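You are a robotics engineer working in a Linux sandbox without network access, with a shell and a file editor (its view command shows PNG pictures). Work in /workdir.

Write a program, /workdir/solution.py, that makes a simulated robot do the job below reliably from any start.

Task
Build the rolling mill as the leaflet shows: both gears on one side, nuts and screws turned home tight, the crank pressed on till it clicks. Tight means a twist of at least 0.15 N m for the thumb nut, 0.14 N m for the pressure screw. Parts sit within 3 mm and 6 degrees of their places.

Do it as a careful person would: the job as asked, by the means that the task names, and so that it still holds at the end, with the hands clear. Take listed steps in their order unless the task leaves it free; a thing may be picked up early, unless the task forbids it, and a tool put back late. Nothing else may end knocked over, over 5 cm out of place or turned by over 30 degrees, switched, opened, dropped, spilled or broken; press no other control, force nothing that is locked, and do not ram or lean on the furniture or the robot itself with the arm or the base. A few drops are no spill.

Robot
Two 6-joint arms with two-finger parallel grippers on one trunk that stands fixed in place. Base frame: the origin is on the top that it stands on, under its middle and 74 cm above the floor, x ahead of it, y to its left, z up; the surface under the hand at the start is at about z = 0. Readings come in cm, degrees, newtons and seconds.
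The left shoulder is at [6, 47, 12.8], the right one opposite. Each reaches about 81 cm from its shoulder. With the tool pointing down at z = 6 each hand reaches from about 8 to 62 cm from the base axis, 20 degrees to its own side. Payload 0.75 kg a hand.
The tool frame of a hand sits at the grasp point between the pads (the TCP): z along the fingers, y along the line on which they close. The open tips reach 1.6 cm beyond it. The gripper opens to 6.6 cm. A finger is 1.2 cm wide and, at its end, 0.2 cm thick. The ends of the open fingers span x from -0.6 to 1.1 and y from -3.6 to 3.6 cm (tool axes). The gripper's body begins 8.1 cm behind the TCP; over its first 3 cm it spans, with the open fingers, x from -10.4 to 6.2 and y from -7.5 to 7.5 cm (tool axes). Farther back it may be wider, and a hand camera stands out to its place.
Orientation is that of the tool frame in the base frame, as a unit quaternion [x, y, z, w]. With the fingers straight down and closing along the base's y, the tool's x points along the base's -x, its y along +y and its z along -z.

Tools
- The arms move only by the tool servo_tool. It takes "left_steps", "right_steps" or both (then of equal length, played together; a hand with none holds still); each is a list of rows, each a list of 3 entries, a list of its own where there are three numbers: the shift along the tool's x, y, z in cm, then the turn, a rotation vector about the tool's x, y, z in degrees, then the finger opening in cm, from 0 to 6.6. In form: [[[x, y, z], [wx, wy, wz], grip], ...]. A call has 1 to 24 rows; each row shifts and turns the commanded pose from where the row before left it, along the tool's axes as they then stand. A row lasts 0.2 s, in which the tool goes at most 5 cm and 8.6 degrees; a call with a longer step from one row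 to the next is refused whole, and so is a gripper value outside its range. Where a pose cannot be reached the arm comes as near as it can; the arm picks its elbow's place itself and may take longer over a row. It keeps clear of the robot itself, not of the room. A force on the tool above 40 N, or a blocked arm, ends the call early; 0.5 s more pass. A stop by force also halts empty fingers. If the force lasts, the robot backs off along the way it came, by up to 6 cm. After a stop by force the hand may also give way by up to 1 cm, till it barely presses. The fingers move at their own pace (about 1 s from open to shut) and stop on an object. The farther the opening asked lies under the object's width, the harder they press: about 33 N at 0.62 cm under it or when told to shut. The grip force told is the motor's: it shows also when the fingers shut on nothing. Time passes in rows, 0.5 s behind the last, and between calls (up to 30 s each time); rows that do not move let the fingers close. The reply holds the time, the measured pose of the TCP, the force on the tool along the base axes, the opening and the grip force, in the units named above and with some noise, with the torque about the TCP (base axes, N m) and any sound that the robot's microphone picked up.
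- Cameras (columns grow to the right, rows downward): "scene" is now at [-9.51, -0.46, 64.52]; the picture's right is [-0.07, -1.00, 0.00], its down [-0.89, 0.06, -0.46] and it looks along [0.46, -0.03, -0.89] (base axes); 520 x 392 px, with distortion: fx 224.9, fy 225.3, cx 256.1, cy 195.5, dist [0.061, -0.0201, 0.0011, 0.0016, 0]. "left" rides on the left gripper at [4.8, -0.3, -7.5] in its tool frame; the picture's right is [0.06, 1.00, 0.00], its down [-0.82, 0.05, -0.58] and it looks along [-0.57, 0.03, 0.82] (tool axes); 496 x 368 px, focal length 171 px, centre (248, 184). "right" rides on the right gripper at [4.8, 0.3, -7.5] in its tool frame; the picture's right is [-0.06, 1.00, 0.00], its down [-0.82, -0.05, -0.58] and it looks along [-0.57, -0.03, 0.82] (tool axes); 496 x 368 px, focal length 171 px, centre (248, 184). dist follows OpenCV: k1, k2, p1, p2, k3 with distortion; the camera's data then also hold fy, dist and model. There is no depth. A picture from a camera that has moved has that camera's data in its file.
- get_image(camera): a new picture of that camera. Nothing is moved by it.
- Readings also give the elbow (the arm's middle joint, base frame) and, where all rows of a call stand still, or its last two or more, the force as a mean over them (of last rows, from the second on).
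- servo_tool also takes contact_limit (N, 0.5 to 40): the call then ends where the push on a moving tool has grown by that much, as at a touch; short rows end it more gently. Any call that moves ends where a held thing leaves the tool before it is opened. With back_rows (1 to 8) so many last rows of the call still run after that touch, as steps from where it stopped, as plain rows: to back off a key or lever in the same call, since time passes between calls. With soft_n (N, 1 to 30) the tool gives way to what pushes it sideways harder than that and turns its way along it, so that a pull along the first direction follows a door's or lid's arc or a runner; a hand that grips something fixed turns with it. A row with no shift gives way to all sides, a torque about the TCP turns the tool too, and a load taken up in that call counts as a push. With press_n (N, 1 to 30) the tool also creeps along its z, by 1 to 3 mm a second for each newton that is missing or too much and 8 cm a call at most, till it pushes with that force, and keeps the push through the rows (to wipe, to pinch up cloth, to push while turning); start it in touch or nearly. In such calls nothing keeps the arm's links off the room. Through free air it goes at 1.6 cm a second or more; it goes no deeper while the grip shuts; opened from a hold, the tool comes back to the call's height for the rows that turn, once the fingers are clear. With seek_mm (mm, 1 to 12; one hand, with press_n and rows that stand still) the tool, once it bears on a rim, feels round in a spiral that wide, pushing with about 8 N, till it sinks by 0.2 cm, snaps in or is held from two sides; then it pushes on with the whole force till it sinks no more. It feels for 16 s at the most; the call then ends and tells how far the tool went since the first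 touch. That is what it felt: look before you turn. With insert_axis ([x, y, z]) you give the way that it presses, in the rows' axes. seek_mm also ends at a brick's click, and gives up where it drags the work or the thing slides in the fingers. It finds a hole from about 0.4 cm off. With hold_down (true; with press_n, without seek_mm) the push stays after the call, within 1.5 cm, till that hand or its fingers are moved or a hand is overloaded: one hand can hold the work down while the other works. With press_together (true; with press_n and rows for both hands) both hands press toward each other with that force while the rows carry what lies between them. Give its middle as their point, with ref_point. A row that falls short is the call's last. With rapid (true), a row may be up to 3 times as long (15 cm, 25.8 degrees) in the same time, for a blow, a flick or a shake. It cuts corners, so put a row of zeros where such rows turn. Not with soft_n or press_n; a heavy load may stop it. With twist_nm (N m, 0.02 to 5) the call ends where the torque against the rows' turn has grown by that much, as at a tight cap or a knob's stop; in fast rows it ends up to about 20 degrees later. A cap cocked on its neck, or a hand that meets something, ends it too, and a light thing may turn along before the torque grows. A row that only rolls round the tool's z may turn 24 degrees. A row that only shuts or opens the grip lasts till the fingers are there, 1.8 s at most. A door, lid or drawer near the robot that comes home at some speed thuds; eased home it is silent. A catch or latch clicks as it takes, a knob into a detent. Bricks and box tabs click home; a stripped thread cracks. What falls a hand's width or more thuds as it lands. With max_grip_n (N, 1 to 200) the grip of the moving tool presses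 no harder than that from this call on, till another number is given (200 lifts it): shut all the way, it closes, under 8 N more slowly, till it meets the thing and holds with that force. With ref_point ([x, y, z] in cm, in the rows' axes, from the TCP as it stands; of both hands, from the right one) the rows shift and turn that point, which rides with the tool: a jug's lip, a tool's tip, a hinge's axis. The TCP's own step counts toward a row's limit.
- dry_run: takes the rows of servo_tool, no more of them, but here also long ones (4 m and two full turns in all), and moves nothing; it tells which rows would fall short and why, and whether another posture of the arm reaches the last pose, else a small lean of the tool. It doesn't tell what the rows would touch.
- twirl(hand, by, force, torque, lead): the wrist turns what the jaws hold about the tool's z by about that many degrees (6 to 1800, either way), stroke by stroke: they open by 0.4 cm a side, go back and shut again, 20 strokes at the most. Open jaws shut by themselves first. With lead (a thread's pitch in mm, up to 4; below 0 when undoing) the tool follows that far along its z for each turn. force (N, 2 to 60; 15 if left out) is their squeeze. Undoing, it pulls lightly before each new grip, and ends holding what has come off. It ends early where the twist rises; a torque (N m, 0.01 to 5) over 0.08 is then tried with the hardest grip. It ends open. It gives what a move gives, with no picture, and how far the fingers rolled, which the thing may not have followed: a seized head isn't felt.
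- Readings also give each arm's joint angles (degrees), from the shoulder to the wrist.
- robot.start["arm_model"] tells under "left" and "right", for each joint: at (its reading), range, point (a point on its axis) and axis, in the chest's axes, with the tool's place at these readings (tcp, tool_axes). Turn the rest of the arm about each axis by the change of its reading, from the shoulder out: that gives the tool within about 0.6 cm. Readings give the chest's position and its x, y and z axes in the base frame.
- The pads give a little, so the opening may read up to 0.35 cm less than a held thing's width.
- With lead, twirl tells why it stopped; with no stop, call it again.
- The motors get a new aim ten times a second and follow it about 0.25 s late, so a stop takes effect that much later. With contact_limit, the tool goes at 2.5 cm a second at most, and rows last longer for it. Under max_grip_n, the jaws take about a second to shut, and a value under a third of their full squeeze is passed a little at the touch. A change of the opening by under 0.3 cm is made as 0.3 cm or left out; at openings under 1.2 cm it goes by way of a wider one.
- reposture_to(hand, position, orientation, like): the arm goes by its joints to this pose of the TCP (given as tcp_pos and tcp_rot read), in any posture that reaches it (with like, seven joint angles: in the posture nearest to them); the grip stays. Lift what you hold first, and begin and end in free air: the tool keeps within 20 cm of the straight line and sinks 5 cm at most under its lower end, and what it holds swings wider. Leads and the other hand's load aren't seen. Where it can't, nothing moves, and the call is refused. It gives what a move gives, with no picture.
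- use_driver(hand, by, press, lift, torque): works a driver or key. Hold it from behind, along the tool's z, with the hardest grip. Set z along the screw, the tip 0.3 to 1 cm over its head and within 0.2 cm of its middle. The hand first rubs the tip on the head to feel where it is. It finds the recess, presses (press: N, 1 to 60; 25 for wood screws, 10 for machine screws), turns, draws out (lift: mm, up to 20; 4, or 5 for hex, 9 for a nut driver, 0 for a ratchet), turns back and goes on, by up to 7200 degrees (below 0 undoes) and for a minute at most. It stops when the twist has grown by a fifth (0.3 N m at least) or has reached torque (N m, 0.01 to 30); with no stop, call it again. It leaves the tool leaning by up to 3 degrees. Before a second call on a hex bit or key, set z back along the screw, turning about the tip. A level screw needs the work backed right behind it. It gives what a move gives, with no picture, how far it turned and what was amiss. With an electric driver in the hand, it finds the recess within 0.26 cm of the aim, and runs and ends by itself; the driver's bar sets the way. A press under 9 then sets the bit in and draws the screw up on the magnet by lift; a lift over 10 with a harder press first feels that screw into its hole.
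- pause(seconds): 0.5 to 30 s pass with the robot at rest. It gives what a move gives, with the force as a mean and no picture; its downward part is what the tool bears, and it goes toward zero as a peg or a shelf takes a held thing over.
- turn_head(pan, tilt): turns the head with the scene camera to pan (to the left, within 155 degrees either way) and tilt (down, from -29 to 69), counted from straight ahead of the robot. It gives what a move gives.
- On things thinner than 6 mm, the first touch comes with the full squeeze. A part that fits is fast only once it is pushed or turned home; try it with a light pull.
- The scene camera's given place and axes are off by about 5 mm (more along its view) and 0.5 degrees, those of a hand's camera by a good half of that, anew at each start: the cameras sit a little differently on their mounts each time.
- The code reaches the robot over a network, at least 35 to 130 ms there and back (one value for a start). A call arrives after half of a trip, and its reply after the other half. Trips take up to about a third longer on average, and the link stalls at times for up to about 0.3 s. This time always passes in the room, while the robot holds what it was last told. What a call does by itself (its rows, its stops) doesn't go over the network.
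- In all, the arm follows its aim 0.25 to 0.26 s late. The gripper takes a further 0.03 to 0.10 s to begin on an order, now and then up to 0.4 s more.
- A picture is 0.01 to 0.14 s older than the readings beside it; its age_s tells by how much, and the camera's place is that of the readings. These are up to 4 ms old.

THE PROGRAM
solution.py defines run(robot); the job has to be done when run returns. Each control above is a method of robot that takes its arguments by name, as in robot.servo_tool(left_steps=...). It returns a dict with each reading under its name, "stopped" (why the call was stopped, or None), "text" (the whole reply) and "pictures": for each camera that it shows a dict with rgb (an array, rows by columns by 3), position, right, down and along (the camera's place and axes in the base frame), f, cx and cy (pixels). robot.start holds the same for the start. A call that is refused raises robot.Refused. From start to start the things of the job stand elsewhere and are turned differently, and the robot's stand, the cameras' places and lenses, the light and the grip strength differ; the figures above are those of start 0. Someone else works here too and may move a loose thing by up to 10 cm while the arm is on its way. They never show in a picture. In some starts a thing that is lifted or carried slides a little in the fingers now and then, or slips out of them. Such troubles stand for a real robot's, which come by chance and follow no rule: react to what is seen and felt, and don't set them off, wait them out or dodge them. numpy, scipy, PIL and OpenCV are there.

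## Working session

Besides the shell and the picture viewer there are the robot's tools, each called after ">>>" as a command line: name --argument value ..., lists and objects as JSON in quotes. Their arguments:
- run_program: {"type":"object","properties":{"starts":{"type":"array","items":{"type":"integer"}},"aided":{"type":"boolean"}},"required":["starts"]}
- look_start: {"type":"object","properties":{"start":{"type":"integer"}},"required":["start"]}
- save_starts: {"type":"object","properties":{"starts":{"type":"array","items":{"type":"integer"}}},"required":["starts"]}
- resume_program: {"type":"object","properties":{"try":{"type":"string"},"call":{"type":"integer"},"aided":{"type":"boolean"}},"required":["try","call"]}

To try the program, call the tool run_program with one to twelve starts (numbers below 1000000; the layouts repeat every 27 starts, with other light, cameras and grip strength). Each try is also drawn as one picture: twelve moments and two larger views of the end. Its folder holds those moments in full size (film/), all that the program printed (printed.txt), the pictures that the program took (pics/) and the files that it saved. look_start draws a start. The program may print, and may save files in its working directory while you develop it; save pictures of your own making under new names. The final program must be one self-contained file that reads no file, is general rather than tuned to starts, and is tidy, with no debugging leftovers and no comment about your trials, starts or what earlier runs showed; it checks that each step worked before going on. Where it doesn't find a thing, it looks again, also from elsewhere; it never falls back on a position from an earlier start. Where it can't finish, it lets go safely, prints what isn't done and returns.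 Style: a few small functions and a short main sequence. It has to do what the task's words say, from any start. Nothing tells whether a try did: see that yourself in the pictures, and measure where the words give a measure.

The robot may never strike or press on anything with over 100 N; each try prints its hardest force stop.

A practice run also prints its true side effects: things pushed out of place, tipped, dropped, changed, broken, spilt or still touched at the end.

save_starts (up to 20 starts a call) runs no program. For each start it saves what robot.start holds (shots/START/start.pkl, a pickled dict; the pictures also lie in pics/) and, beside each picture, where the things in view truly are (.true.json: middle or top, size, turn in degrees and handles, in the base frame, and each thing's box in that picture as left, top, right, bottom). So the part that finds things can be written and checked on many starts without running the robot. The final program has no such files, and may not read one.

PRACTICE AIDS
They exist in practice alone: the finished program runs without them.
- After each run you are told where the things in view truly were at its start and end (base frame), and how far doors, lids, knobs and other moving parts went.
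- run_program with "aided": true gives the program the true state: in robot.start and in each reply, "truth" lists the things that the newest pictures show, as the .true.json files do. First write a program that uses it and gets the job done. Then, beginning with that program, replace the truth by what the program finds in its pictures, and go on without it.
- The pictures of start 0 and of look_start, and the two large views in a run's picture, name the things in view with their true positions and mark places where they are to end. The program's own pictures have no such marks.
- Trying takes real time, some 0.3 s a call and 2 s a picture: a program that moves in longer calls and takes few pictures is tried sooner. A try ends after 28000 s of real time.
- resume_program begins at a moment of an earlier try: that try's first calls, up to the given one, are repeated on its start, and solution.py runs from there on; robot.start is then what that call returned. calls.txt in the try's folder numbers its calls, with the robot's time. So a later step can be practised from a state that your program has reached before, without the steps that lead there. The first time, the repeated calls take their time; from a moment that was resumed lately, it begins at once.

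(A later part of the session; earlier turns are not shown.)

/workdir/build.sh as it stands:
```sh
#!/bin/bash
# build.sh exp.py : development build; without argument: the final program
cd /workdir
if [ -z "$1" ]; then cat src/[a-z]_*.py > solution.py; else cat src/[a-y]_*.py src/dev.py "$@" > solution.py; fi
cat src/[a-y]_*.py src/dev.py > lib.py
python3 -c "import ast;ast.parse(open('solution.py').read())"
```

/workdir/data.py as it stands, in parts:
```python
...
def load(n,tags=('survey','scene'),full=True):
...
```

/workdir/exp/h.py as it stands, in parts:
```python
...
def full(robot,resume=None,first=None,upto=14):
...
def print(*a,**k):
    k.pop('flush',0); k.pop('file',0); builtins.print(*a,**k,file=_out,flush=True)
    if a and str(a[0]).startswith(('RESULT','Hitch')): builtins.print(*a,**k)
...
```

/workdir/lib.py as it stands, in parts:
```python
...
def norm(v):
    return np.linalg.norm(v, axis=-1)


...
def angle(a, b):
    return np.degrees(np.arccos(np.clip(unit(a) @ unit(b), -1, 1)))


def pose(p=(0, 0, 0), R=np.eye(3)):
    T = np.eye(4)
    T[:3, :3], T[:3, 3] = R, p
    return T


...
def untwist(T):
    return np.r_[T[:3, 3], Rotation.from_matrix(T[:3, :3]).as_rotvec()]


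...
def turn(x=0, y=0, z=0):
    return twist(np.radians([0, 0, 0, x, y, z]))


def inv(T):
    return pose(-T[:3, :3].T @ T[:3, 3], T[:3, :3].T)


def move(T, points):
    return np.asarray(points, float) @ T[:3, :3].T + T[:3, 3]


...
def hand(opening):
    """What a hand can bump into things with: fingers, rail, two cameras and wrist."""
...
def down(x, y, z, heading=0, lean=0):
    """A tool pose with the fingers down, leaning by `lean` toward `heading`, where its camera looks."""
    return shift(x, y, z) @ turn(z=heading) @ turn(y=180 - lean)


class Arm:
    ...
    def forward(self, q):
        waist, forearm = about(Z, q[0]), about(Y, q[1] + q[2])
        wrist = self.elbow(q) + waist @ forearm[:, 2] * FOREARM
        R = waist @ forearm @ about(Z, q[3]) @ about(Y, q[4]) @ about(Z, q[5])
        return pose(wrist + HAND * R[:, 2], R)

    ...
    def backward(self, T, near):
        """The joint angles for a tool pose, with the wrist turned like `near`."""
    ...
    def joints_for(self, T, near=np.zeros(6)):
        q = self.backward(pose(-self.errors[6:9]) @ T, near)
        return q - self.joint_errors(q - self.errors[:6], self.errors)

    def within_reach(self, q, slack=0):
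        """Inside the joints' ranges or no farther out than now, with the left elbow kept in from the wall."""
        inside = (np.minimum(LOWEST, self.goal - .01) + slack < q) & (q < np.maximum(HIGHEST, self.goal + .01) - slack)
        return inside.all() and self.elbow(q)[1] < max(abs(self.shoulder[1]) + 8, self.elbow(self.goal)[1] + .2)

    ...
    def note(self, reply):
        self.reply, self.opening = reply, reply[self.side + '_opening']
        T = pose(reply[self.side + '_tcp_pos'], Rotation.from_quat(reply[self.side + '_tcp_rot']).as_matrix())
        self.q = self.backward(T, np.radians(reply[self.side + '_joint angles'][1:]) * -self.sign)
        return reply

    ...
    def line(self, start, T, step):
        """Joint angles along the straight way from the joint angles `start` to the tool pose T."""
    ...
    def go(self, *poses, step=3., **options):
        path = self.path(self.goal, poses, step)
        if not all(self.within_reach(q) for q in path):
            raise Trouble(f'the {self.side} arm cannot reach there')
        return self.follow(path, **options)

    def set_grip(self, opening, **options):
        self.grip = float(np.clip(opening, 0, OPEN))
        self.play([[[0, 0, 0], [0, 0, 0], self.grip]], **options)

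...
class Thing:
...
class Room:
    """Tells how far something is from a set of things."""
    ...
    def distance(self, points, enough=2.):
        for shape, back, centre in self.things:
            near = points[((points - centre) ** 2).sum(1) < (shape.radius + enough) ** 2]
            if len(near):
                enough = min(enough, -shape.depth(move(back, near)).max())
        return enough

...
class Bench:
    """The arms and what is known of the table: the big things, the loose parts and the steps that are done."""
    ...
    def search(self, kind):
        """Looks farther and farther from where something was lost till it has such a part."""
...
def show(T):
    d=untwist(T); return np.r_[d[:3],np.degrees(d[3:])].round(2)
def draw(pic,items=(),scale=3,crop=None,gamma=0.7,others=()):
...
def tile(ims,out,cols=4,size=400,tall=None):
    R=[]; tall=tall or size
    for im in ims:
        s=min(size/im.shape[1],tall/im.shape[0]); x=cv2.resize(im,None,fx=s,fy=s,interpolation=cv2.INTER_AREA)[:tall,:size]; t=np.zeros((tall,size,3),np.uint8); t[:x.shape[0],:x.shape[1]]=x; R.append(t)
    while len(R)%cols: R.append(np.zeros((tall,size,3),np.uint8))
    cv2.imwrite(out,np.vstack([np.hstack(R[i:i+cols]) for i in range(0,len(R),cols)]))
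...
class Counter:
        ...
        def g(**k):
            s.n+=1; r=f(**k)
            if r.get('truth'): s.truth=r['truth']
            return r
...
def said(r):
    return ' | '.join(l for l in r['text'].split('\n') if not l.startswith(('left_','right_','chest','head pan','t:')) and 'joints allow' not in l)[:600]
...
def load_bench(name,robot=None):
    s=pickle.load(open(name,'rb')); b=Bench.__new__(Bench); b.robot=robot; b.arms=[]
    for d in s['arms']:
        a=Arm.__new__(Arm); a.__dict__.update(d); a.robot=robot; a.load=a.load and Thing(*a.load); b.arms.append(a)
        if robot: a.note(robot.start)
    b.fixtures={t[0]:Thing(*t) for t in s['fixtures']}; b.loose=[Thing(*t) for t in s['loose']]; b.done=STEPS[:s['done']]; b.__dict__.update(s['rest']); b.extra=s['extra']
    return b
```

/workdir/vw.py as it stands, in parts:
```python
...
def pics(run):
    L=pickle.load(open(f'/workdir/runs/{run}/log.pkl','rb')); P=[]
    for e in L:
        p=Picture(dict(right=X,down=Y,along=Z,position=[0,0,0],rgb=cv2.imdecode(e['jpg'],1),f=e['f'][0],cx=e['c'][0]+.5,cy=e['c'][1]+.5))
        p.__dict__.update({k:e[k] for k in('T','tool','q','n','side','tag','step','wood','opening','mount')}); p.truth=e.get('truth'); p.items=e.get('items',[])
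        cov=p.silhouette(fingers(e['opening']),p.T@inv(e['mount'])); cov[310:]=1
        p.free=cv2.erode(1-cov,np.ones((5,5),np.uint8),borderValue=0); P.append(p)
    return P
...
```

```bash
cd /workdir; export OMP_NUM_THREADS=1 OPENBLAS_NUM_THREADS=1; cat > t39.py <<'EOF'
from lib import *
import glob,re
for r in ('033_start1','033_start4'):
  for c in sorted(int(re.search(r'c(\d+)\.pkl',f).group(1)) for f in glob.glob(f'runs/{r}/c[0-9]*.pkl')):
    b=load_bench(f'runs/{r}/c{c}.pkl')
    print(r,c,*[np.degrees(a.droop).round(1) for a in b.arms])
EOF
python3 t39.py; grep -h '  ! ' runs/033_start1/log.txt runs/033_start4/log.txt runs/033_start0/log.txt| grep -v torque | cut -c1-260
```

```text
033_start1 78 [-0.6  0.2 -0.4  0.8  0.3 -0.8] [-0.   0.   0.7 -0.3 -0.7  0.4]
033_start1 127 [-0.7  0.2  0.   0.7  0.2 -0.8] [ 0.4  1.1 -0.8 -0.8  0.8  0.3]
033_start1 207 [-0.5  0.7  0.4  0.7 -0.  -0.4] [ 0.7 -0.  -0.3 -0.5 -0.1  0.8]
033_start1 249 [-0.5  0.9 -0.2  0.7  0.4 -0.3] [ 0.7 -0.  -0.3 -0.5 -0.1  0.8]
033_start1 287 [-0.8 -0.2 -0.3  0.6  0.5 -0.9] [ 0.5  0.8 -0.3 -0.9  0.4  0.2]
033_start1 361 [-0.6  0.6  0.5  0.9 -0.2 -0.7] [ 2.4  3.  -8.5 -1.   5.3  2. ]
033_start1 402 [-0.6  1.1 -0.5  0.6  0.4 -0.6] [ 2.4  3.  -8.5 -1.   5.3  2. ]
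033_start1 410 [-1.  -0.1 -0.2  0.5  0.3 -1.1] [-0.8  1.  -4.7 -2.   5.2 -0.7]
033_start1 461 [-1.  -0.1 -0.2  0.5  0.3 -1.1] [ 0.4  5.4 -8.2 -1.5  5.9 -0.4]
033_start1 558 [-0.5  0.8 -0.2  0.8  0.3 -0.6] [ 2.6 -0.2 -3.6 -3.   2.1  5. ]
033_start1 597 [-0.7  0.9 -0.5  0.7  0.6 -0.6] [ 2.6 -0.2 -3.6 -3.   2.1  5. ]
033_start1 694 [-1.1  0.3 -0.7  0.4  0.4 -1.1] [-0.2 -0.1 -0.  -0.1 -0.4 -2. ]
033_start1 724 [-1.1  0.3 -0.7  0.4  0.4 -1.1] [ 0.   0.2  0.3 -0.  -0.2 -1.4]
033_start1 816 [-1.1  0.3 -0.7  0.4  0.4 -1.1] [-1.  -1.2 -0.7 -0.2  0.2 -0.5]
033_start1 894 [ 0.1  0.5  0.2 -0.1 -0.2 -2. ] [-0.9 -0.1  0.1  1.  -0.4 -1.1]
033_start1 991 [-0.1 -1.3  1.6 -0.6  0.2 -1.8] [-0.   0.6 -0.7  0.2  0.9 -3.2]
033_start1 1062 [-0.1 -1.3  1.6 -0.6  0.2 -1.8] [ -0.6  -0.2   0.8   8.2  -0.2 -10.3]
033_start1 1215 [ 0.3  0.1  0.3 -0.3 -0.2 -1.4] [-2.6  3.6 -3.8  0.6  4.4 -5.1]
033_start1 1324 [-0.9 -0.1  0.7  1.4 -1.5 -3.5] [ -3.5  -1.6   1.4   6.2   5.3 -12.9]
033_start4 71 [ 0.1 -0.1  0.4  0.1 -0.4  0.2] [ 0.5  0.1 -0.  -0.7 -0.4  0.6]
033_start4 115 [ 0.7 -0.4  0.9 -0.6 -0.4  0.5] [ 0.4  0.2  1.1 -0.7 -0.4  0.2]
033_start4 189 [-0.3 -0.5  1.2  0.4 -0.5 -0.2] [ 0.4 -0.2  0.4 -0.3 -0.3  0.5]
033_start4 228 [-0.2 -0.5  1.6  0.  -0.9 -0.3] [ 0.4 -0.2  0.4 -0.3 -0.3  0.5]
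033_start4 277 [ 0.5 -1.1  1.3 -0.5 -0.8  0.2] [ 0.4  0.1  1.5 -0.8 -0.9 -0.2]
033_start4 354 [-0.2 -0.4  1.6  0.  -1.2 -0.3] [ 0.2 -0.4  0.8 -0.4 -0.7  0.2]
033_start4 400 [-0.1 -0.1  1.3 -0.2 -0.9  0.1] [ 0.2 -0.4  0.8 -0.4 -0.7  0.2]
033_start4 444 [ 0.4 -0.9  1.6 -0.5 -1.   0.2] [ 0.4  0.1  1.4 -0.7 -0.8  0. ]
033_start4 490 [-0.3 -0.4  1.7 -0.1 -1.2 -0.2] [ 0.  -0.5  0.6 -0.5 -0.2 -0.1]
033_start4 556 [-0.5 -0.1  1.4  0.1 -0.9 -0.5] [ 0.  -0.5  0.6 -0.5 -0.2 -0.1]
033_start4 652 [ 0.  -1.   1.8 -0.5 -1.3 -0. ] [ 0.2 -0.1  0.6 -0.1 -0.4 -2. ]
033_start4 743 [ 0.  -1.   1.8 -0.5 -1.3 -0. ] [-0.6 -0.5 -0.6 -0.2  0.5 -0.1]
033_start4 815 [ 0.1 -0.   0.5 -0.  -0.3 -2.3] [-0.9 -0.1 -0.5  0.8  0.4 -1.1]
033_start4 904 [ 0.1 -1.8  1.9 -0.4 -0.  -1.9] [ 0.  -0.2  0.8  0.3 -0.8 -1.9]
033_start4 1014 [ 0.1  0.1  0.3  0.2 -0.2 -2. ] [-1.4  1.4 -0.3  0.9 -0.9 -3.4]
033_start4 1096 [-0.7 -0.2  0.7  0.8 -1.3 -2.6] [-1.1  0.5 -0.1  3.4  0.9 -5.4]
   ! [288 t565 cpu142] servo_tool None right hand out of reach, approached as far as the arm can: row 15 (row 15: the arm would meet the robot's body; short by 1.1 cm and 0.0 degrees)
   ! [292 t571 cpu142] servo_tool None right hand out of reach, approached as far as the arm can: row 3 (row 3: the arm would meet the robot's body; short by 1.1 cm and 0.0 degrees)
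   ! [298 t580 cpu142] servo_tool None right hand out of reach, approached as far as the arm can: row 2 (row 2: the arm would meet the robot's body; short by 0.8 cm and 1.0 degrees)
   ! [464 t890 cpu184] servo_tool None right hand out of reach, approached as far as the arm can: row 9 (row 9: the arm is stretched; short by 0.9 cm and 3.0 degrees)
   ! [801 t1499 cpu260] servo_tool stopped in row 5 (right hand): the held thing left the tool; the commanded pose is now the measured one stopped in row 5 (right hand): the held thing left the tool; the commanded pose is now the measured one
   ! [989 t1858 cpu292] servo_tool None right hand out of reach, approached as far as the arm can: row 1 (row 1: the arm can't take that pose from this posture; short by 0.0 cm and 3.0 degrees)
   ! [1081 t2055 cpu342] servo_tool None right hand out of reach, approached as far as the arm can: row 14 (row 14: the arm is stretched; short by 1.1 cm and 1.0 degrees)
   ! [1318 t2495 cpu411] servo_tool None heard: snap
   ! [728 t1377 cpu286] servo_tool stopped in row 5 (right hand): the held thing left the tool; the commanded pose is now the measured one stopped in row 5 (right hand): the held thing left the tool; the commanded pose is now the measured one
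   ! [1090 t1986 cpu341] servo_tool None heard: snap
   ! [1805 t3401 cpu838] servo_tool stopped in row 5 (right hand): the force on the tool passed its limit at 40 N (the readings are from after the stop); the commanded pose is now the measured one stops so far: 1, the hardest at 40 N | stopped in row 5 (right 
```

```bash
cd /workdir; export OMP_NUM_THREADS=1 OPENBLAS_NUM_THREADS=1; awk '/== checkpoint 10 /{f=1} /== checkpoint 11 /{f=0} f' runs/033_start4/log.txt | cut -c1-200 | head -28; python3 vw.py 033_start1 745 800 full
```

```text
== checkpoint 10 [652 t1239 cpu261]
  examined [665 t1274 cpu272] right nut [ 26.62 -11.33   0.67] up [ 0. -0.  1.] 0.71 3
  pick [665 t1274 cpu280] right nut lean 20>20 cost 1.8 to [14.92  6.67 17.5 ]
   load [679 t1304 cpu282] moved [ 0.13 -0.01  0.31  0.   -0.11 -0.  ] est [ 26.49 -11.46   4.59] tilt 0.6 TRUE [26.5, -11.7, 4.6] 1 -8.0
   picked [679 t1304 cpu282] 2.06 vs plan [ 0.17 -0.01  0.28  0.   -0.14 -0.  ]
   load [687 t1316 cpu283] moved [ 0.01 -0.    0.   -0.    0.   -0.  ] est [15.01  6.74 19.18] tilt 0.1 TRUE [15.0, 6.6, 19.1] 0 66.0
   sight [687 t1316 cpu283] top [ 0.01  0.26  0.01  0.05  0.12 -0.02]
   aimed [694 t1329 cpu283] [-0.03 -0.05 -0.13]
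   load [699 t1332 cpu284] moved [ 0.01  0.   -0.02 -0.   -0.   -0.  ] est [14.93  6.57 19.61] tilt 0.3 TRUE [14.9, 6.4, 19.5] 0 63.0
   sight [699 t1332 cpu284] top [0.03 0.27 0.02 0.04 0.1  0.08]
   aimed [705 t1344 cpu284] [-0.01  0.01  0.07]
   load [710 t1348 cpu285] moved [ 0.07 -0.   -0.01  0.    0.    0.  ] est [14.91  6.55 18.37] tilt 1.2 TRUE [14.9, 6.4, 18.3] 0 62.0
   sight [710 t1348 cpu285] top [0.01 0.25 0.01 0.05 0.06 0.03]
   aimed [722 t1371 cpu285] [-0.07  0.09  0.26]
   load [727 t1375 cpu286] moved [ 0.35 -0.   -0.55 -0.   -1.13  0.  ] est [14.88  6.59 18.39] tilt 0.4 TRUE [14.9, 6.4, 18.3] 0 60.0
   sight [727 t1375 cpu286] top [-0.    0.3   0.01  0.06  0.07  0.07]
   ! [728 t1377 cpu286] servo_tool stopped in row 5 (right hand): the held thing left the tool; the commanded pose is now the measured one stopped in row 5 (right hand): the held thing left the tool; 
   aimed [739 t1395 cpu286] [0.19 0.01 0.44]
   TROUBLE in assemble [743 t1399 cpu286] the nut has slipped
Hitch: the nut has slipped
== checkpoint trouble [743 t1399 cpu286]
overview [745 t1402 cpu298] frame [17.53  2.27  0.2 ] 0.74 fittings board [ 14.05 -24.44  -2.8 ] 0.65 roller board [ 9.78 26.11  5.64] 0.51 leaflet [ 45.08  -2.96 -16.2 ] 0.28
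   seat [751 t1422 cpu300] nut 3 h0.54 m0.76 e0.23 c0.71 ([14.9, 6.4, 18.3], 45.0, 0)
   JUDGE 0.60
   aimed [758 t1435 cpu301] [ 0.04 -0.01 -0.15]
   seat [759 t1436 cpu301] nut 1 h0.51 m0.86 e0.66 c0.83 ([14.9, 6.4, 18.3], 45.0, 0)
   aimed [765 t1450 cpu301] [-0.    0.05  0.09]
   seat [766 t1451 cpu302] nut 1 h0.49 m0.85 e0.61 c0.84 ([14.9, 6.4, 18.2], 72.0, 0)
[745, 754, 767, 778, 787, 800]
```

View /workdir/v/a.png

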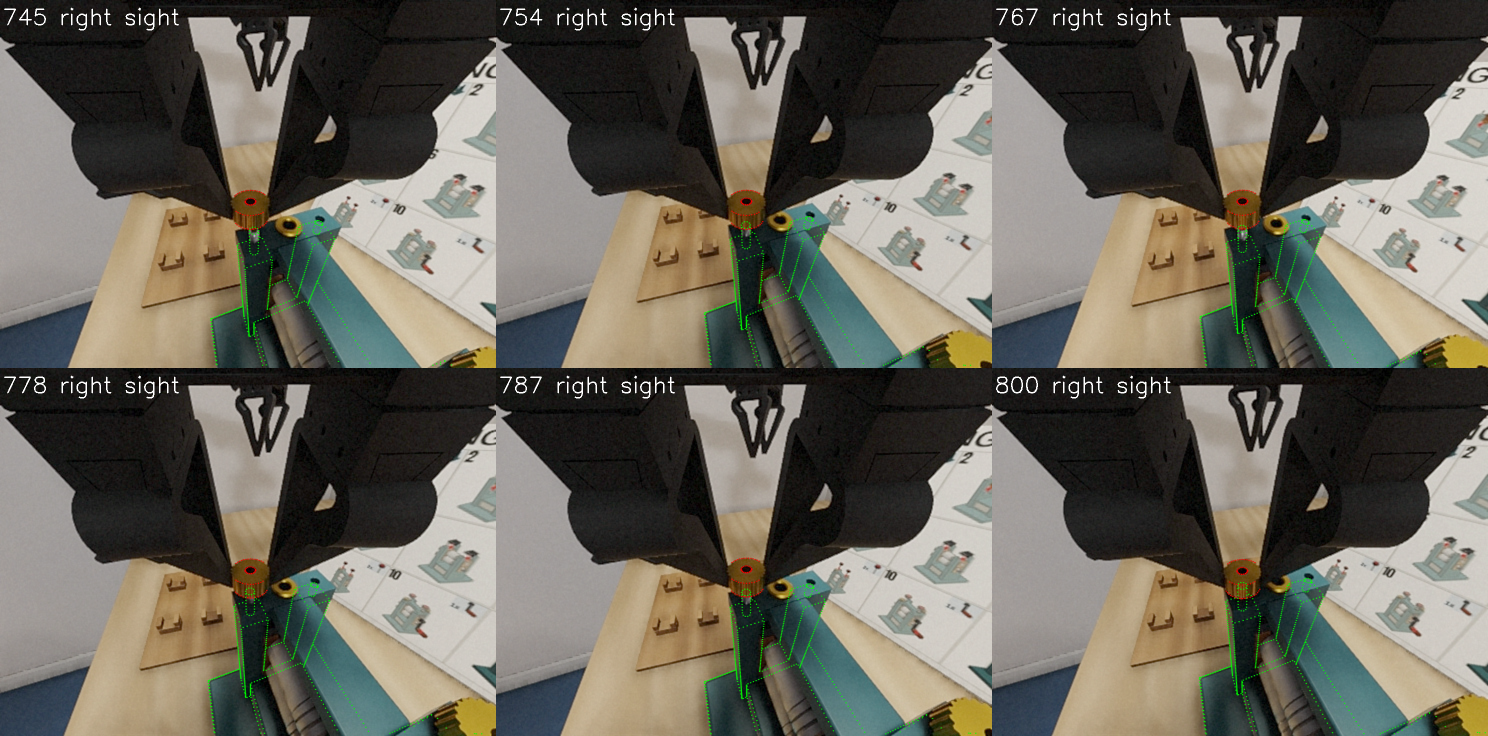

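```bash
cd /workdir; export OMP_NUM_THREADS=1 OPENBLAS_NUM_THREADS=1; python3 - <<'EOF'
from vw import *
P=[p for p in pics('033_start1') if p.n in (1036,1050,1062,918,1145,1031)]
tile([draw(p,p.items,4,(168,80,328,240)) for p in P],'v/a.png',3,500); print([p.n for p in P])
EOF
```

```text
[918, 1031, 1036, 1050, 1062, 1145]
```

View /workdir/v/a.png

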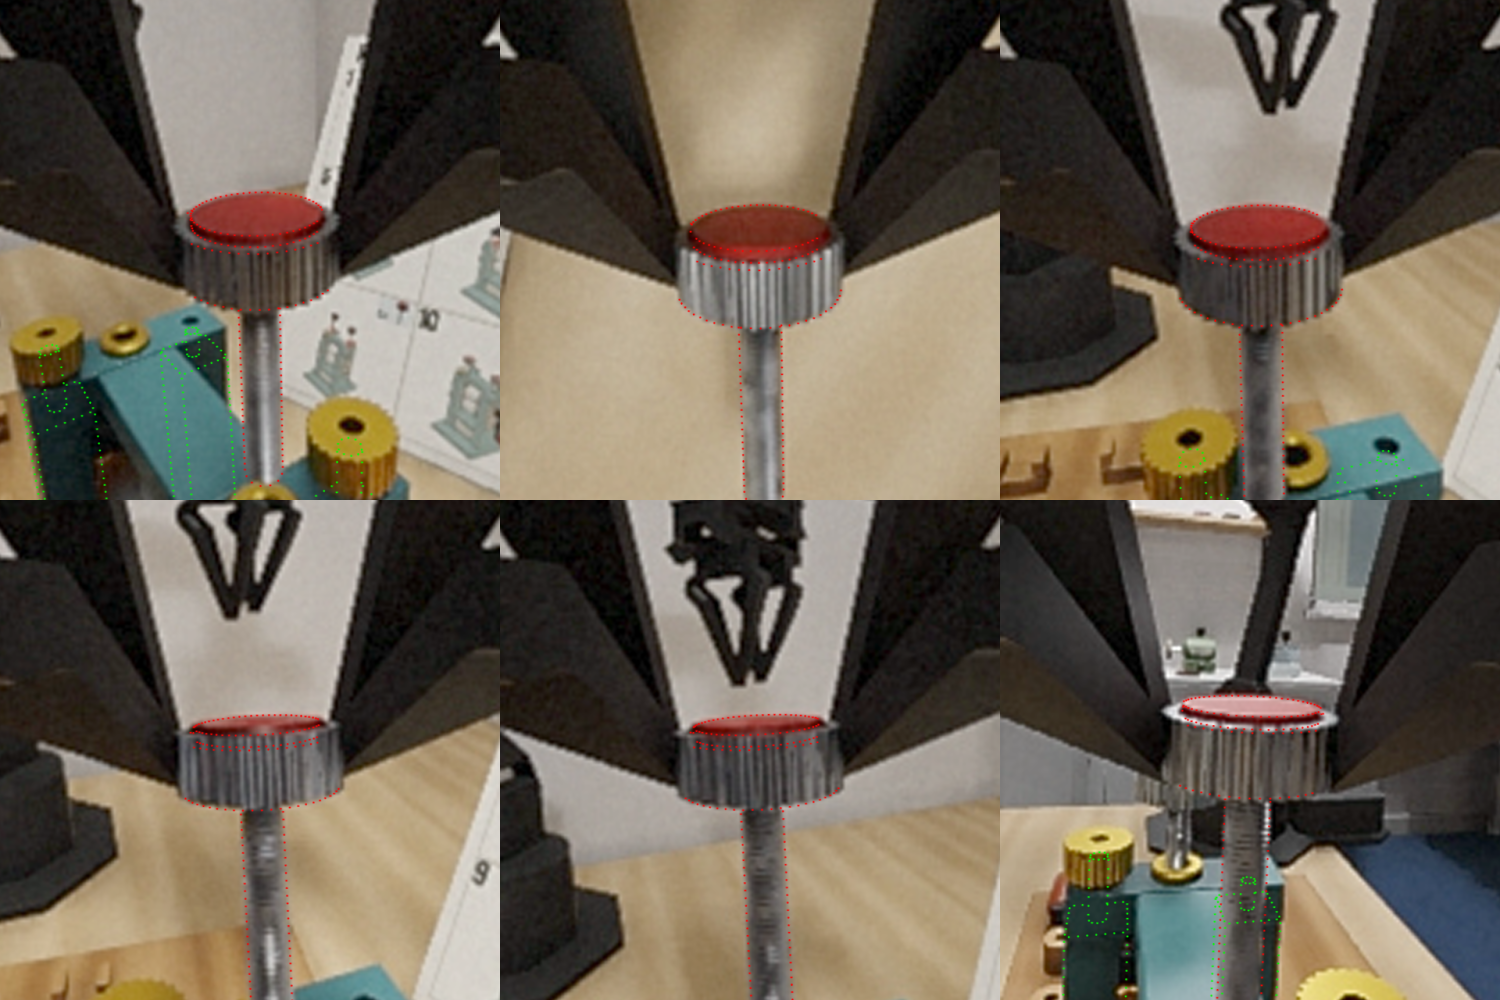

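```bash
cd /workdir; export OMP_NUM_THREADS=1 OPENBLAS_NUM_THREADS=1; cat > t38.py <<'EOF'
from lib import *
import re,json,glob
D=pickle.load(open('runs/034_start3/dry.pkl','rb'))[:260]
b=load_bench('runs/033_start3/c73.pkl'); a=b.arms[1]; a.errors=a.errors*0
ok=[];bad=[]
for path,t in D:
    if 'every row' in t: ok+=[a.forward(q) for q in path[-2:]]; continue
    m=re.search(r'\(row (\d+): the arm would meet the robot.s body; short by ([\d.]+)',t)
    k=int(m.group(1))-1
    ok+=[a.forward(q) for q in path[max(k-2,0):k]]; bad.append(a.forward(path[k]))
ok=[T for T in ok if norm(T[:2,3]-[6,-47])<21]
sk=hand(6.6).skin; g=Room([Thing('robot',pose())])
def d(T,R,H):
    P=move(T,sk)-[6,-47,0]; return np.maximum(norm(P[:,:2])-R,P[:,2]-H).min()
for R,H in ((11.5,8),(12,8),(12,8.5),(12,9),(12.5,8.5),(12.5,9)):
    do=np.array([d(T,R,H) for T in ok]); db=np.array([d(T,R,H) for T in bad]); gb=np.array([g.distance(move(T,sk),8) for T in bad])
    print(R,H,'ok refused',(do<0).sum(),len(ok),'bad passed',np.c_[db,gb][db>0].round(1).tolist())
for T in bad:
    if d(T,12,8.5)>.5: print(show(T)[:3],'lean',angle(T[:3,2],-Z),T[:3,0].round(1),np.degrees(a.backward(T,np.zeros(6))))
rs=[]
for s in range(27):
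    f=sorted(glob.glob(f'shots/{s}/pics/*scene.true.json')+glob.glob(f'shots/{s}/*scene.true.json'))[0]
    J=json.load(open(f)); J=J['things'] if isinstance(J,dict) else J
    for t in J:
        c=t.get('centre') or t.get('middle') or t.get('top')
        if 'board' not in t['name'] and c: rs.append((round(min(np.hypot(c[0]-6,abs(c[1])-47),99),1),s,t['name']))
print(sorted(rs)[:25])
EOF
python3 t38.py | cut -c1-950
```

```text
11.5 8 ok refused 18 446 bad passed [[0.8, -2.1], [0.1, -1.2], [0.2, 1.1], [0.6, 1.1], [0.8, 0.1], [3.1, -1.2], [0.7, 1.2], [0.6, 1.6], [1.5, -1.5], [3.5, -1.9], [0.3, 2.7], [0.9, 1.0], [0.2, 0.1], [0.0, 2.1]]
12 8 ok refused 41 446 bad passed [[0.8, -2.1], [0.1, -1.2], [0.2, 1.1], [0.6, 1.1], [0.8, 0.1], [3.1, -1.2], [0.7, 1.2], [0.6, 1.6], [1.5, -1.5], [3.5, -1.9], [0.9, 1.0]]
12 8.5 ok refused 55 446 bad passed [[0.3, -2.1], [0.1, 1.1], [0.3, 0.1], [2.6, -1.2], [0.2, 1.2], [0.1, 1.6], [1.0, -1.5], [3.0, -1.9], [0.4, 1.0]]
12 9 ok refused 69 446 bad passed [[2.1, -1.2], [0.5, -1.5], [2.5, -1.9]]
12.5 8.5 ok refused 83 446 bad passed [[0.3, -2.1], [0.1, 1.1], [0.3, 0.1], [2.6, -1.2], [0.2, 1.2], [0.1, 1.6], [1.0, -1.5], [3.0, -1.9], [0.4, 1.0]]
12.5 9 ok refused 97 446 bad passed [[2.1, -1.2], [0.5, -1.5], [2.5, -1.9]]
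[  6.22 -40.24  12.7 ] lean 0.0 [-0.4  0.9 -0. ] [ 88.09 -60.7  150.77  -0.    89.93 155.28]
[  3.57 -37.28  11.37] lean 24.114058603643972 [ 0.9 -0.1  0.4] [140.58 -39.96 149.51 -17.44  87.5  -31.87]
[  1.26 -39.4   13.1 ] lean 0.12420346004007114 [1.  0.3 0. ] [121.85 -54.47 148.37  -0.    86.22 -76.12]
[(np.float64(12.5), 15, 'thumb nut'), (np.float64(12.6), 5, 'pressure block'), (np.float64(12.6), 22, 'pressure block'), (np.float64(12.6), 24, 'thumb nut'), (np.float64(13.0), 8, 'pressure block'), (np.float64(13.0), 17, 'pressure block'), (np.float64(13.3), 21, 'bronze bearing'), (np.float64(13.6), 14, 'pressure block'), (np.float64(13.8), 9, 'bronze bearing'), (np.float64(13.8), 13, 'pressure block'), (np.float64(13.9), 6, 'bronze bearing'), (np.float64(13.9), 18, 'bronze bearing'), (np.float64(14.1), 2, 'bronze bearing'), (np.float64(14.1), 6, 'pressure block'), (np.float64(14.2), 3, 'pressure block'), (np.float64(14.3), 11, 'bronze bearing'), (np.float64(14.4), 1, 'bronze bearing'), (np.float64(14.4), 4, 'pressure block'), (np.float64(14.6), 3, 'bronze bearing'), (np.float64(14.9), 17, 'bronze bearing'), (np.float64(14.9), 25, 'pressure block'), (np.float64(15.2), 25, 'bronze bearing'), (np.float64(15.3), 11, 'pressure block'), (np
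```

```bash
cd /workdir; cat > exp/dry.py <<'EOF'
def run(robot):
    b=Bench(robot); out=[]
    rng=np.random.default_rng(1)
    arm=b.arms[1]
    arm.go(down(12,-24,16,0))
    for op,n in ((3.6,260),(6.6,60),(1.,60)):
        arm.set_grip(op); k=0
        while k<n:
            az=np.radians(rng.uniform(40,120)); u=np.array([np.cos(az),np.sin(az),0]); z=rng.uniform(1.7,4) if rng.random()<.6 else rng.uniform(4,11)
            R=turn(*(np.cross(Z,u)*rng.uniform(-10,45)+u*rng.normal(0,10)))@down(0,0,0,rng.uniform(-180,180))
            P=lambda r:pose([6,-47,z]+u*r)@R
            def d(T):
                p=move(T,hand(op).skin)-[6,-47,0]; return np.maximum(norm(p[:,:2])-11.5,p[:,2]-8).min()
            r=next((r for r in np.arange(22,8,-.2) if d(P(r))<0),None)
            if r is None: continue
            path=[arm.joints_for(P(x)) for x in [r+6]+list(np.arange(r+2.5,r-1.8,-.2))]
            if not all(arm.within_reach(q) for q in path): continue
            rows=[];Q=arm.forward(arm.aim)
            for qq in path:
                e=untwist(inv(Q)@arm.forward(qq)); Q=arm.forward(qq); rows.append([e[:3].tolist(),np.degrees(e[3:]).tolist(),op])
            k+=1
            try: r=robot.dry_run(right_steps=rows)
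            except robot.Refused as e: print('refused',e); continue
            out.append((op,path,r['text']))
    T=arm.forward(arm.aim); print(show(T),arm.reply['text'])
    for k in range(3):
        t=arm.reply['t']; arm.go(down(20,-24+3*k,16,20*k)); T=arm.forward(arm.aim); print('before',np.degrees(arm.q-arm.aim),arm.reply['t'])
        arm.note(robot.reposture_to(hand='right',position=T[:3,3].tolist(),orientation=Rotation.from_matrix(T[:3,:3]).as_quat().tolist(),like=arm.reply['right_joint angles']))
        print('after',np.degrees(arm.q-arm.aim),arm.reply['t'],said(arm.reply))
    pickle.dump(out,open('dry.pkl','wb'))
EOF
./build.sh exp/dry.py
```

```text
(no output)
```

>>> run_program --starts '[3]' --aided true

```text
start 3: the program ran to its end; ended at 44 s after 390 calls; force stops 0; side effects: none; picture: runs/035_start3/film.png
truly, at the start (base frame, cm): bronze bearing middle [0.2, -16.1, 2.3], turned -136.0 degrees; bronze bearing middle [5.2, -25.6, 2.5], turned -87.0 degrees; bronze bearing middle [5.5, -32.4, 2.5], turned -87.0 degrees; bronze bearing middle [10.3, -17.8, 2.5], turned 15.0 degrees; pressure block middle [11.3, -23.4, 1.9], turned -35.0 degrees; pressure block middle [12.3, -34.3, 1.9], turned -102.0 degrees; drive roller middle [2.7, 20.5, 2.9], turned 39.0 degrees; top roller middle [8.6, 23.2, 2.9], turned 24.0 degrees; mill bridge middle [20.1, 19.0, 1.7], turned 111.0 degrees; thumb nut middle [19.5, -15.1, 1.5], turned -172.0 degrees; pressure screw middle [32.0, -27.4, 1.5], turned -94.0 degrees; thumb nut middle [10.0, -29.0, 1.5], turned 50.0 degrees; pressure screw middle [24.1, -23.9, 3.8], turned 93.0 degrees; mill crank middle [22.0, -31.1, 2.0], turned 3.0 degrees; fittings board middle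 [14.7, -25.2, 1.5], turned -87.0 degrees; roller board middle [10.7, 23.1, 1.6], turned -73.0 degrees
truly, at the end (base frame, cm): bronze bearing middle [0.2, -16.1, 2.3], turned -136.0 degrees; bronze bearing middle [5.2, -25.6, 2.5], turned -87.0 degrees; bronze bearing middle [5.5, -32.4, 2.5], turned -87.0 degrees; bronze bearing middle [10.3, -17.8, 2.5], turned 15.0 degrees; pressure block middle [11.3, -23.4, 1.9], turned -35.0 degrees; pressure block middle [12.3, -34.3, 1.9], turned -102.0 degrees; drive roller middle [2.7, 20.5, 2.9], turned 39.0 degrees; top roller middle [8.6, 23.2, 2.9], turned 24.0 degrees; mill bridge middle [20.1, 19.0, 1.7], turned 111.0 degrees; thumb nut middle [19.5, -15.1, 1.5], turned -172.0 degrees; pressure screw middle [32.0, -27.4, 1.5], turned -94.0 degrees; thumb nut middle [10.0, -29.0, 1.5], turned 50.0 degrees; pressure screw middle [24.1, -23.9, 3.8], turned 93.0 degrees; mill crank middle [22.0, -31.1, 2.0], turned 3.0 degrees; fittings board middle [14.7, -25.2, 1.5], turned -87.0 degrees; mill frame middle [17.5, 2.0, 8.9], turned -90.0 degrees
[  11.89  -24.05   15.56   -0.12 -179.69    1.17] t: 32.8
left_tcp_pos: [39.53, 46.94, 20.31]
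left_tcp_rot: [0.0, 1.0, 0.0, -0.006]
left_force: [-0.2, -0.2, -0.1]
left_mean force: [0.28, 0.14, -0.01]
left_moment: [0.01, 0.02, 0.02]
left_opening: 6.6
left_grip_force: 0.0
left_joint angles: [0.1, -3.9, 0.0, 99.3, 0.0, 85.3, 0.1]
left_elbow: [9.9, 47.01, 43.1]
right_tcp_pos: [12.05, -24.12, 15.49]
right_tcp_rot: [0.002, 1.0, -0.007, 0.002]
right_force: [-0.9, -1.9, -1.0]
right_mean force: [-0.32, -1.13, -0.48]
right_moment: [0.06, -0.05, -0.02]
right_opening: 0.93
right_grip_force: 0.1
right_joint angles: [75.4, -20.9, 0.0, 125.3, -0.3, 76.2, 75.7]
right_elbow: [4.7, -52.0, 43.0]
right joints allow a turn about the tool's z of: [100.0, -250.0]
chest position: [-0.01, -0.01, 12.79]
chest axes: [[1.0, 0.0, 0.0], [0.0, 1.0, 0.0], [0.0, 0.0, 1.0]]
head pan, tilt: [-11.7, 62.1]
before [ 0.21 -0.56  0.83 -0.35  0.08  0.19] 39.2
after [ 0.19 -0.12  0.69 -0.17  0.16  0.01] 40.0 
before [-0.1  -0.07  0.89  0.03  0.07  0.52] 41.2
after [-0.11 -0.01  0.8   0.03  0.09  0.4 ] 42.0 
before [-0.15  0.37  0.59  0.26  0.04  0.34] 43.2
after [-0.15  0.41  0.53  0.26  0.07  0.34] 44.0
```

```bash
cd /workdir; export OMP_NUM_THREADS=1 OPENBLAS_NUM_THREADS=1; cat > t38.py <<'EOF'
from lib import *
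import re
D=pickle.load(open('runs/035_start3/dry.pkl','rb'))
b=load_bench('runs/033_start3/c73.pkl'); a=b.arms[1]; a.errors=a.errors*0
B=[]
for op,path,t in D:
    m=re.search(r'\(row (\d+): the arm would meet the robot.s body; short by ([\d.]+)',t)
    if not m: B.append((op,a.forward(path[-1]),'none')); continue
    k=int(m.group(1))-1
    B.append((op,a.forward(path[k]),'first' if k<2 else 'ok'))
import collections; print(collections.Counter((o,s) for o,_,s in B))
def d(T,op,R,H):
    P=move(T,hand(op).skin)-[6,-47,0]; a,b=norm(P[:,:2])-R,P[:,2]-H
    return np.where((a>0)&(b>0),np.hypot(a,b),np.maximum(a,b)).min()
best=[]
for R in np.arange(9,12.6,.25):
  for H in np.arange(5,9.1,.5):
    v=np.array([d(T,op,R,H) for op,T,s in B if s=='ok' and op==3.6]); best.append((v.std().round(3),R,H,v.mean().round(2)))
print(*sorted(best)[:6],sep='\n'); _,R,H,_=min(best)
im=np.full((900,1500,3),255,np.uint8)
for op in (1.,3.6,6.6):
    v=np.array([d(T,op,R,H) for o,T,s in B if s=='ok' and op==o]); print(op,np.percentile(v,[0,5,25,50,75,95,100]).round(2), 'none',np.round([d(T,op,R,H) for o,T,s in B if s=='none' and op==o],1))
for op,T,s in B:
    if s!='ok': continue
    sk=hand(op).skin; P=move(T,sk)-[6,-47,0]; a_,b_=norm(P[:,:2])-R,P[:,2]-H; e=np.where((a_>0)&(b_>0),np.hypot(a_,b_),np.maximum(a_,b_)); i=e.argmin()
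    col={1.:(255,0,0),3.6:(0,0,255),6.6:(0,160,0)}[op]
    cv2.circle(im,(int((norm(P[i,:2])-7)*70),int(880-P[i,2]*70)),3,col,-1)
    cv2.circle(im,(int(1300+sk[i,2]*50),int(400-e[i]*120)),3,col,-1)
    cv2.circle(im,(int(600+np.degrees(np.arctan2(P[i,1],P[i,0]))*5),int(850-e[i]*120)),3,col,-1)
for r in range(8,15): cv2.line(im,((r-7)*70,0),((r-7)*70,900),(200,200,200)); cv2.putText(im,str(r),((r-7)*70,20),0,.5,(0,0,0))
for z in range(0,12): cv2.putText(im,str(z),(0,880-z*70),0,.5,(0,0,0))
for e in range(3): cv2.line(im,(700,400-e*120),(1500,400-e*120),(200,200,200)); cv2.line(im,(700,850-e*120),(1500,850-e*120),(200,200,200))
cv2.imwrite('v/a.png',im)
EOF
python3 t38.py | cut -c1-950
```

```text
Counter({(3.6, 'ok'): 184, (3.6, 'none'): 75, (6.6, 'ok'): 41, (1.0, 'ok'): 38, (1.0, 'none'): 22, (6.6, 'none'): 16, (6.6, 'first'): 3, (3.6, 'first'): 1})
(np.float64(0.42), np.float64(11.0), np.float64(9.0), np.float64(-0.42))
(np.float64(0.42), np.float64(11.25), np.float64(9.0), np.float64(-0.64))
(np.float64(0.421), np.float64(10.75), np.float64(9.0), np.float64(-0.2))
(np.float64(0.428), np.float64(11.5), np.float64(9.0), np.float64(-0.85))
(np.float64(0.429), np.float64(10.5), np.float64(9.0), np.float64(0.02))
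(np.float64(0.431), np.float64(10.75), np.float64(8.5), np.float64(-0.13))
1.0 [-1.34 -1.26 -0.91 -0.57  0.04  0.26  0.3 ] none [-1.3 -1.3 -1.3 -1.3 -1.3 -1.3 -1.3 -1.3 -1.2 -1.1 -1.4 -1.3 -1.3 -1.3 -1.1 -1.4 -1.3 -1.4 -1.3 -1.4 -1.3 -1.3]
3.6 [-1.37 -1.07 -0.77 -0.41 -0.07  0.13  1.31] none [-1.2 -1.3 -1.  -1.3 -1.2 -1.3 -1.2 -1.1 -1.2 -1.2 -1.3 -1.1 -1.2 -1.3 -1.3 -1.3 -1.1 -1.1 -1.2 -1.3 -1.2 -1.2 -1.2 -1.4 -1.4 -1.3 -1.2 -1.4 -1.2 -1.3 -1.3 -1.3 -1.2 -1.3 -1.2 -1.3 -1.1 -1.2 -1.3
 -1.3 -1.3 -1.1 -1.2 -1.1 -1.4 -1.3 -1.3 -1.3 -1.3 -1.4 -1.2 -1.3 -1.2 -1.3 -1.2 -1.3 -1.2 -1.2 -1.4 -1.3 -1.  -1.3 -1.2 -1.1 -1.1 -1.2 -1.3 -1.1 -1.4 -1.2 -1.3 -1.4 -1.2 -1.2 -1.5]
6.6 [-1.25 -1.16 -0.85 -0.65 -0.26 -0.01  0.05] none [-1.2 -1.3 -1.1 -1.3 -1.1 -1.1 -1.2 -1.2 -1.2 -1.3 -1.1 -1.3 -1.2 -1.2 -1.  -1.3]
```

View /workdir/v/a.png

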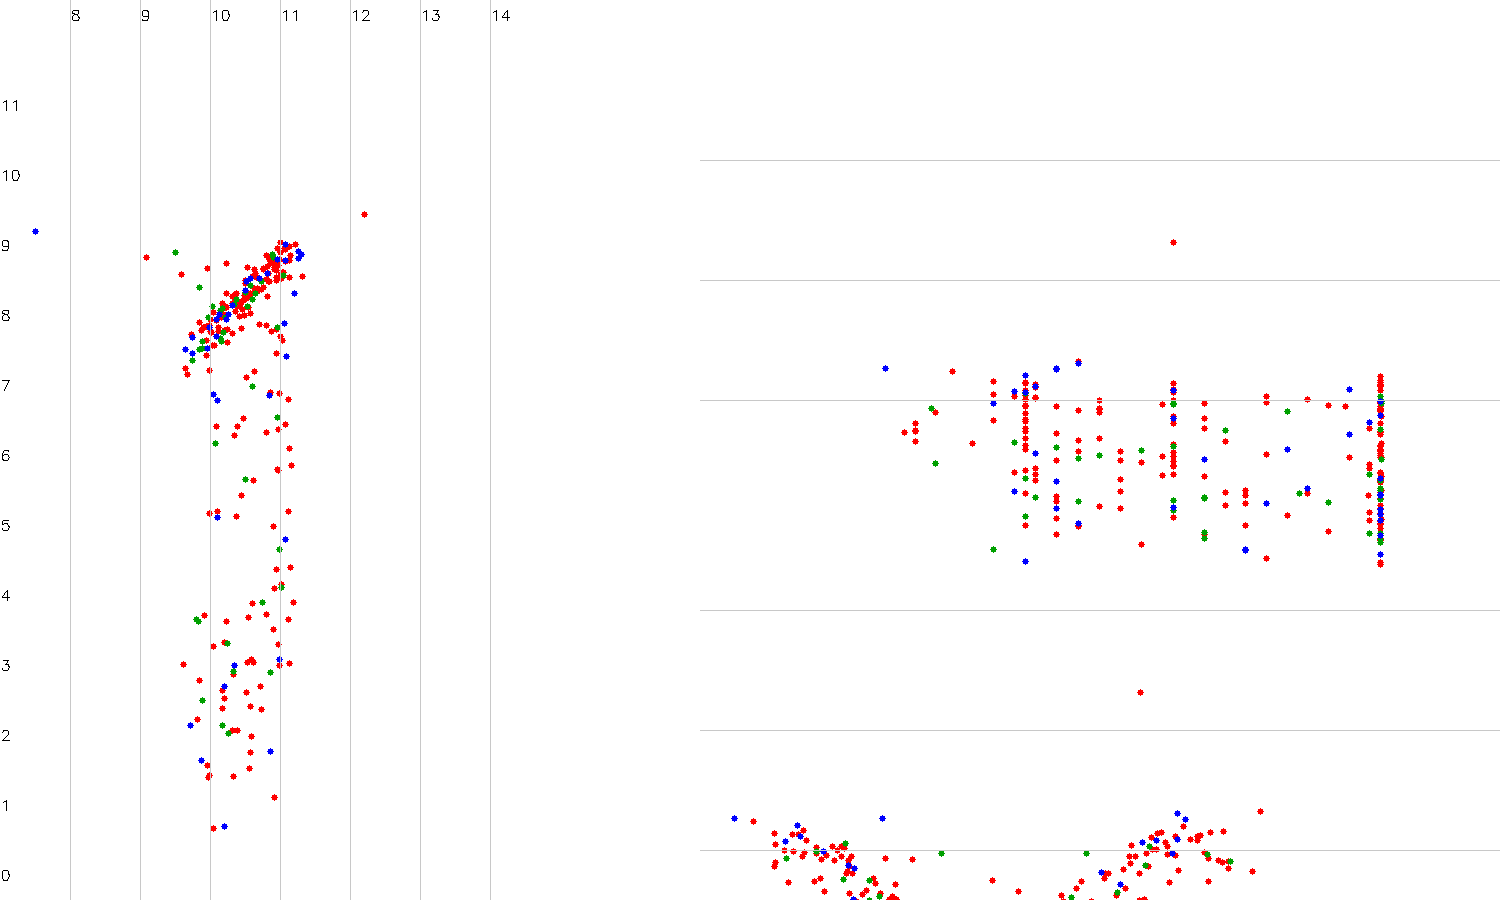

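```bash
cd /workdir; export OMP_NUM_THREADS=1 OPENBLAS_NUM_THREADS=1; cat > t38.py <<'EOF'
from lib import *
import re
D=pickle.load(open('runs/035_start3/dry.pkl','rb'))
b=load_bench('runs/033_start3/c73.pkl'); a=b.arms[1]; a.errors=a.errors*0
B=[]
for op,path,t in D:
    m=re.search(r'\(row (\d+): the arm would meet the robot.s body; short by ([\d.]+)',t)
    if not m: B.append((op,a.forward(path[-1]),'none')); continue
    k=int(m.group(1))-1
    B.append((op,a.forward(path[k]),'first' if k<2 else 'ok'))
PP=[(move(T,hand(op).skin)-[6,-47,0],s,op) for op,T,s in B]
PP=[(P[(norm(P[:,:2])<17)&(P[:,2]<12)],s,op) for P,s,op in PP]
def dist(P,x):
    c,s=np.cos(x[4]),np.sin(x[4]); P=P@np.array([[c,-s,0],[s,c,0],[0,0,1]])
    e=np.c_[np.maximum(P[:,0]-x[0],x[1]-P[:,0]),P[:,1]-x[2],P[:,2]-x[3]]
    return norm(e.clip(0))+e.max(1).clip(max=0)
for x0 in ([7,-5,7,7,0,1],[9,-5,8,7,0,1],[7,-7,7,7,.5,1],[7,-7,7,7,-.4,1]):
    r=least_squares(lambda x:[dist(P,x).min()-x[5] for P,s,op in PP if s=='ok'],x0,loss='soft_l1',f_scale=.2); print(r.x,np.percentile(r.fun,[0,5,25,50,75,95,100]),r.cost)
    if x0[0]==7 and x0[4]==0 or r.cost<c: x,c=r.x,r.cost
print('none',np.percentile([dist(P,x).min()-x[5] for P,s,op in PP if s=='none'],[0,5,25,50]))
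im=np.full((600,1000,3),255,np.uint8)
for P,s,op in PP:
    p=P[dist(P,x).argmin()]; cv2.circle(im,(int(500+p[0]*35),int(580-p[1]*35)),3,(0,0,255) if s=='ok' else (0,160,0),-1)
cv2.imwrite('v/a.png',im)
EOF
python3 t38.py | cut -c1-950
```

```text
[ 4.68 -5.06  7.39  7.21 -0.22  2.49] [-0.94 -0.43 -0.19  0.    0.16  0.44  1.49] 6.2449573094999735
[ 4.67 -5.06  7.38  7.21 -0.22  2.49] [-0.94 -0.43 -0.19 -0.    0.16  0.44  1.49] 6.244960148995943
[ 4.67 -5.05  7.38  7.2  -0.22  2.5 ] [-0.94 -0.43 -0.19 -0.    0.16  0.44  1.49] 6.244959752196614
[ 4.67 -5.05  7.38  7.2  -0.22  2.5 ] [-0.94 -0.43 -0.19 -0.    0.16  0.44  1.49] 6.244959756860464
none [-2.04 -1.69 -1.28 -0.48]
```

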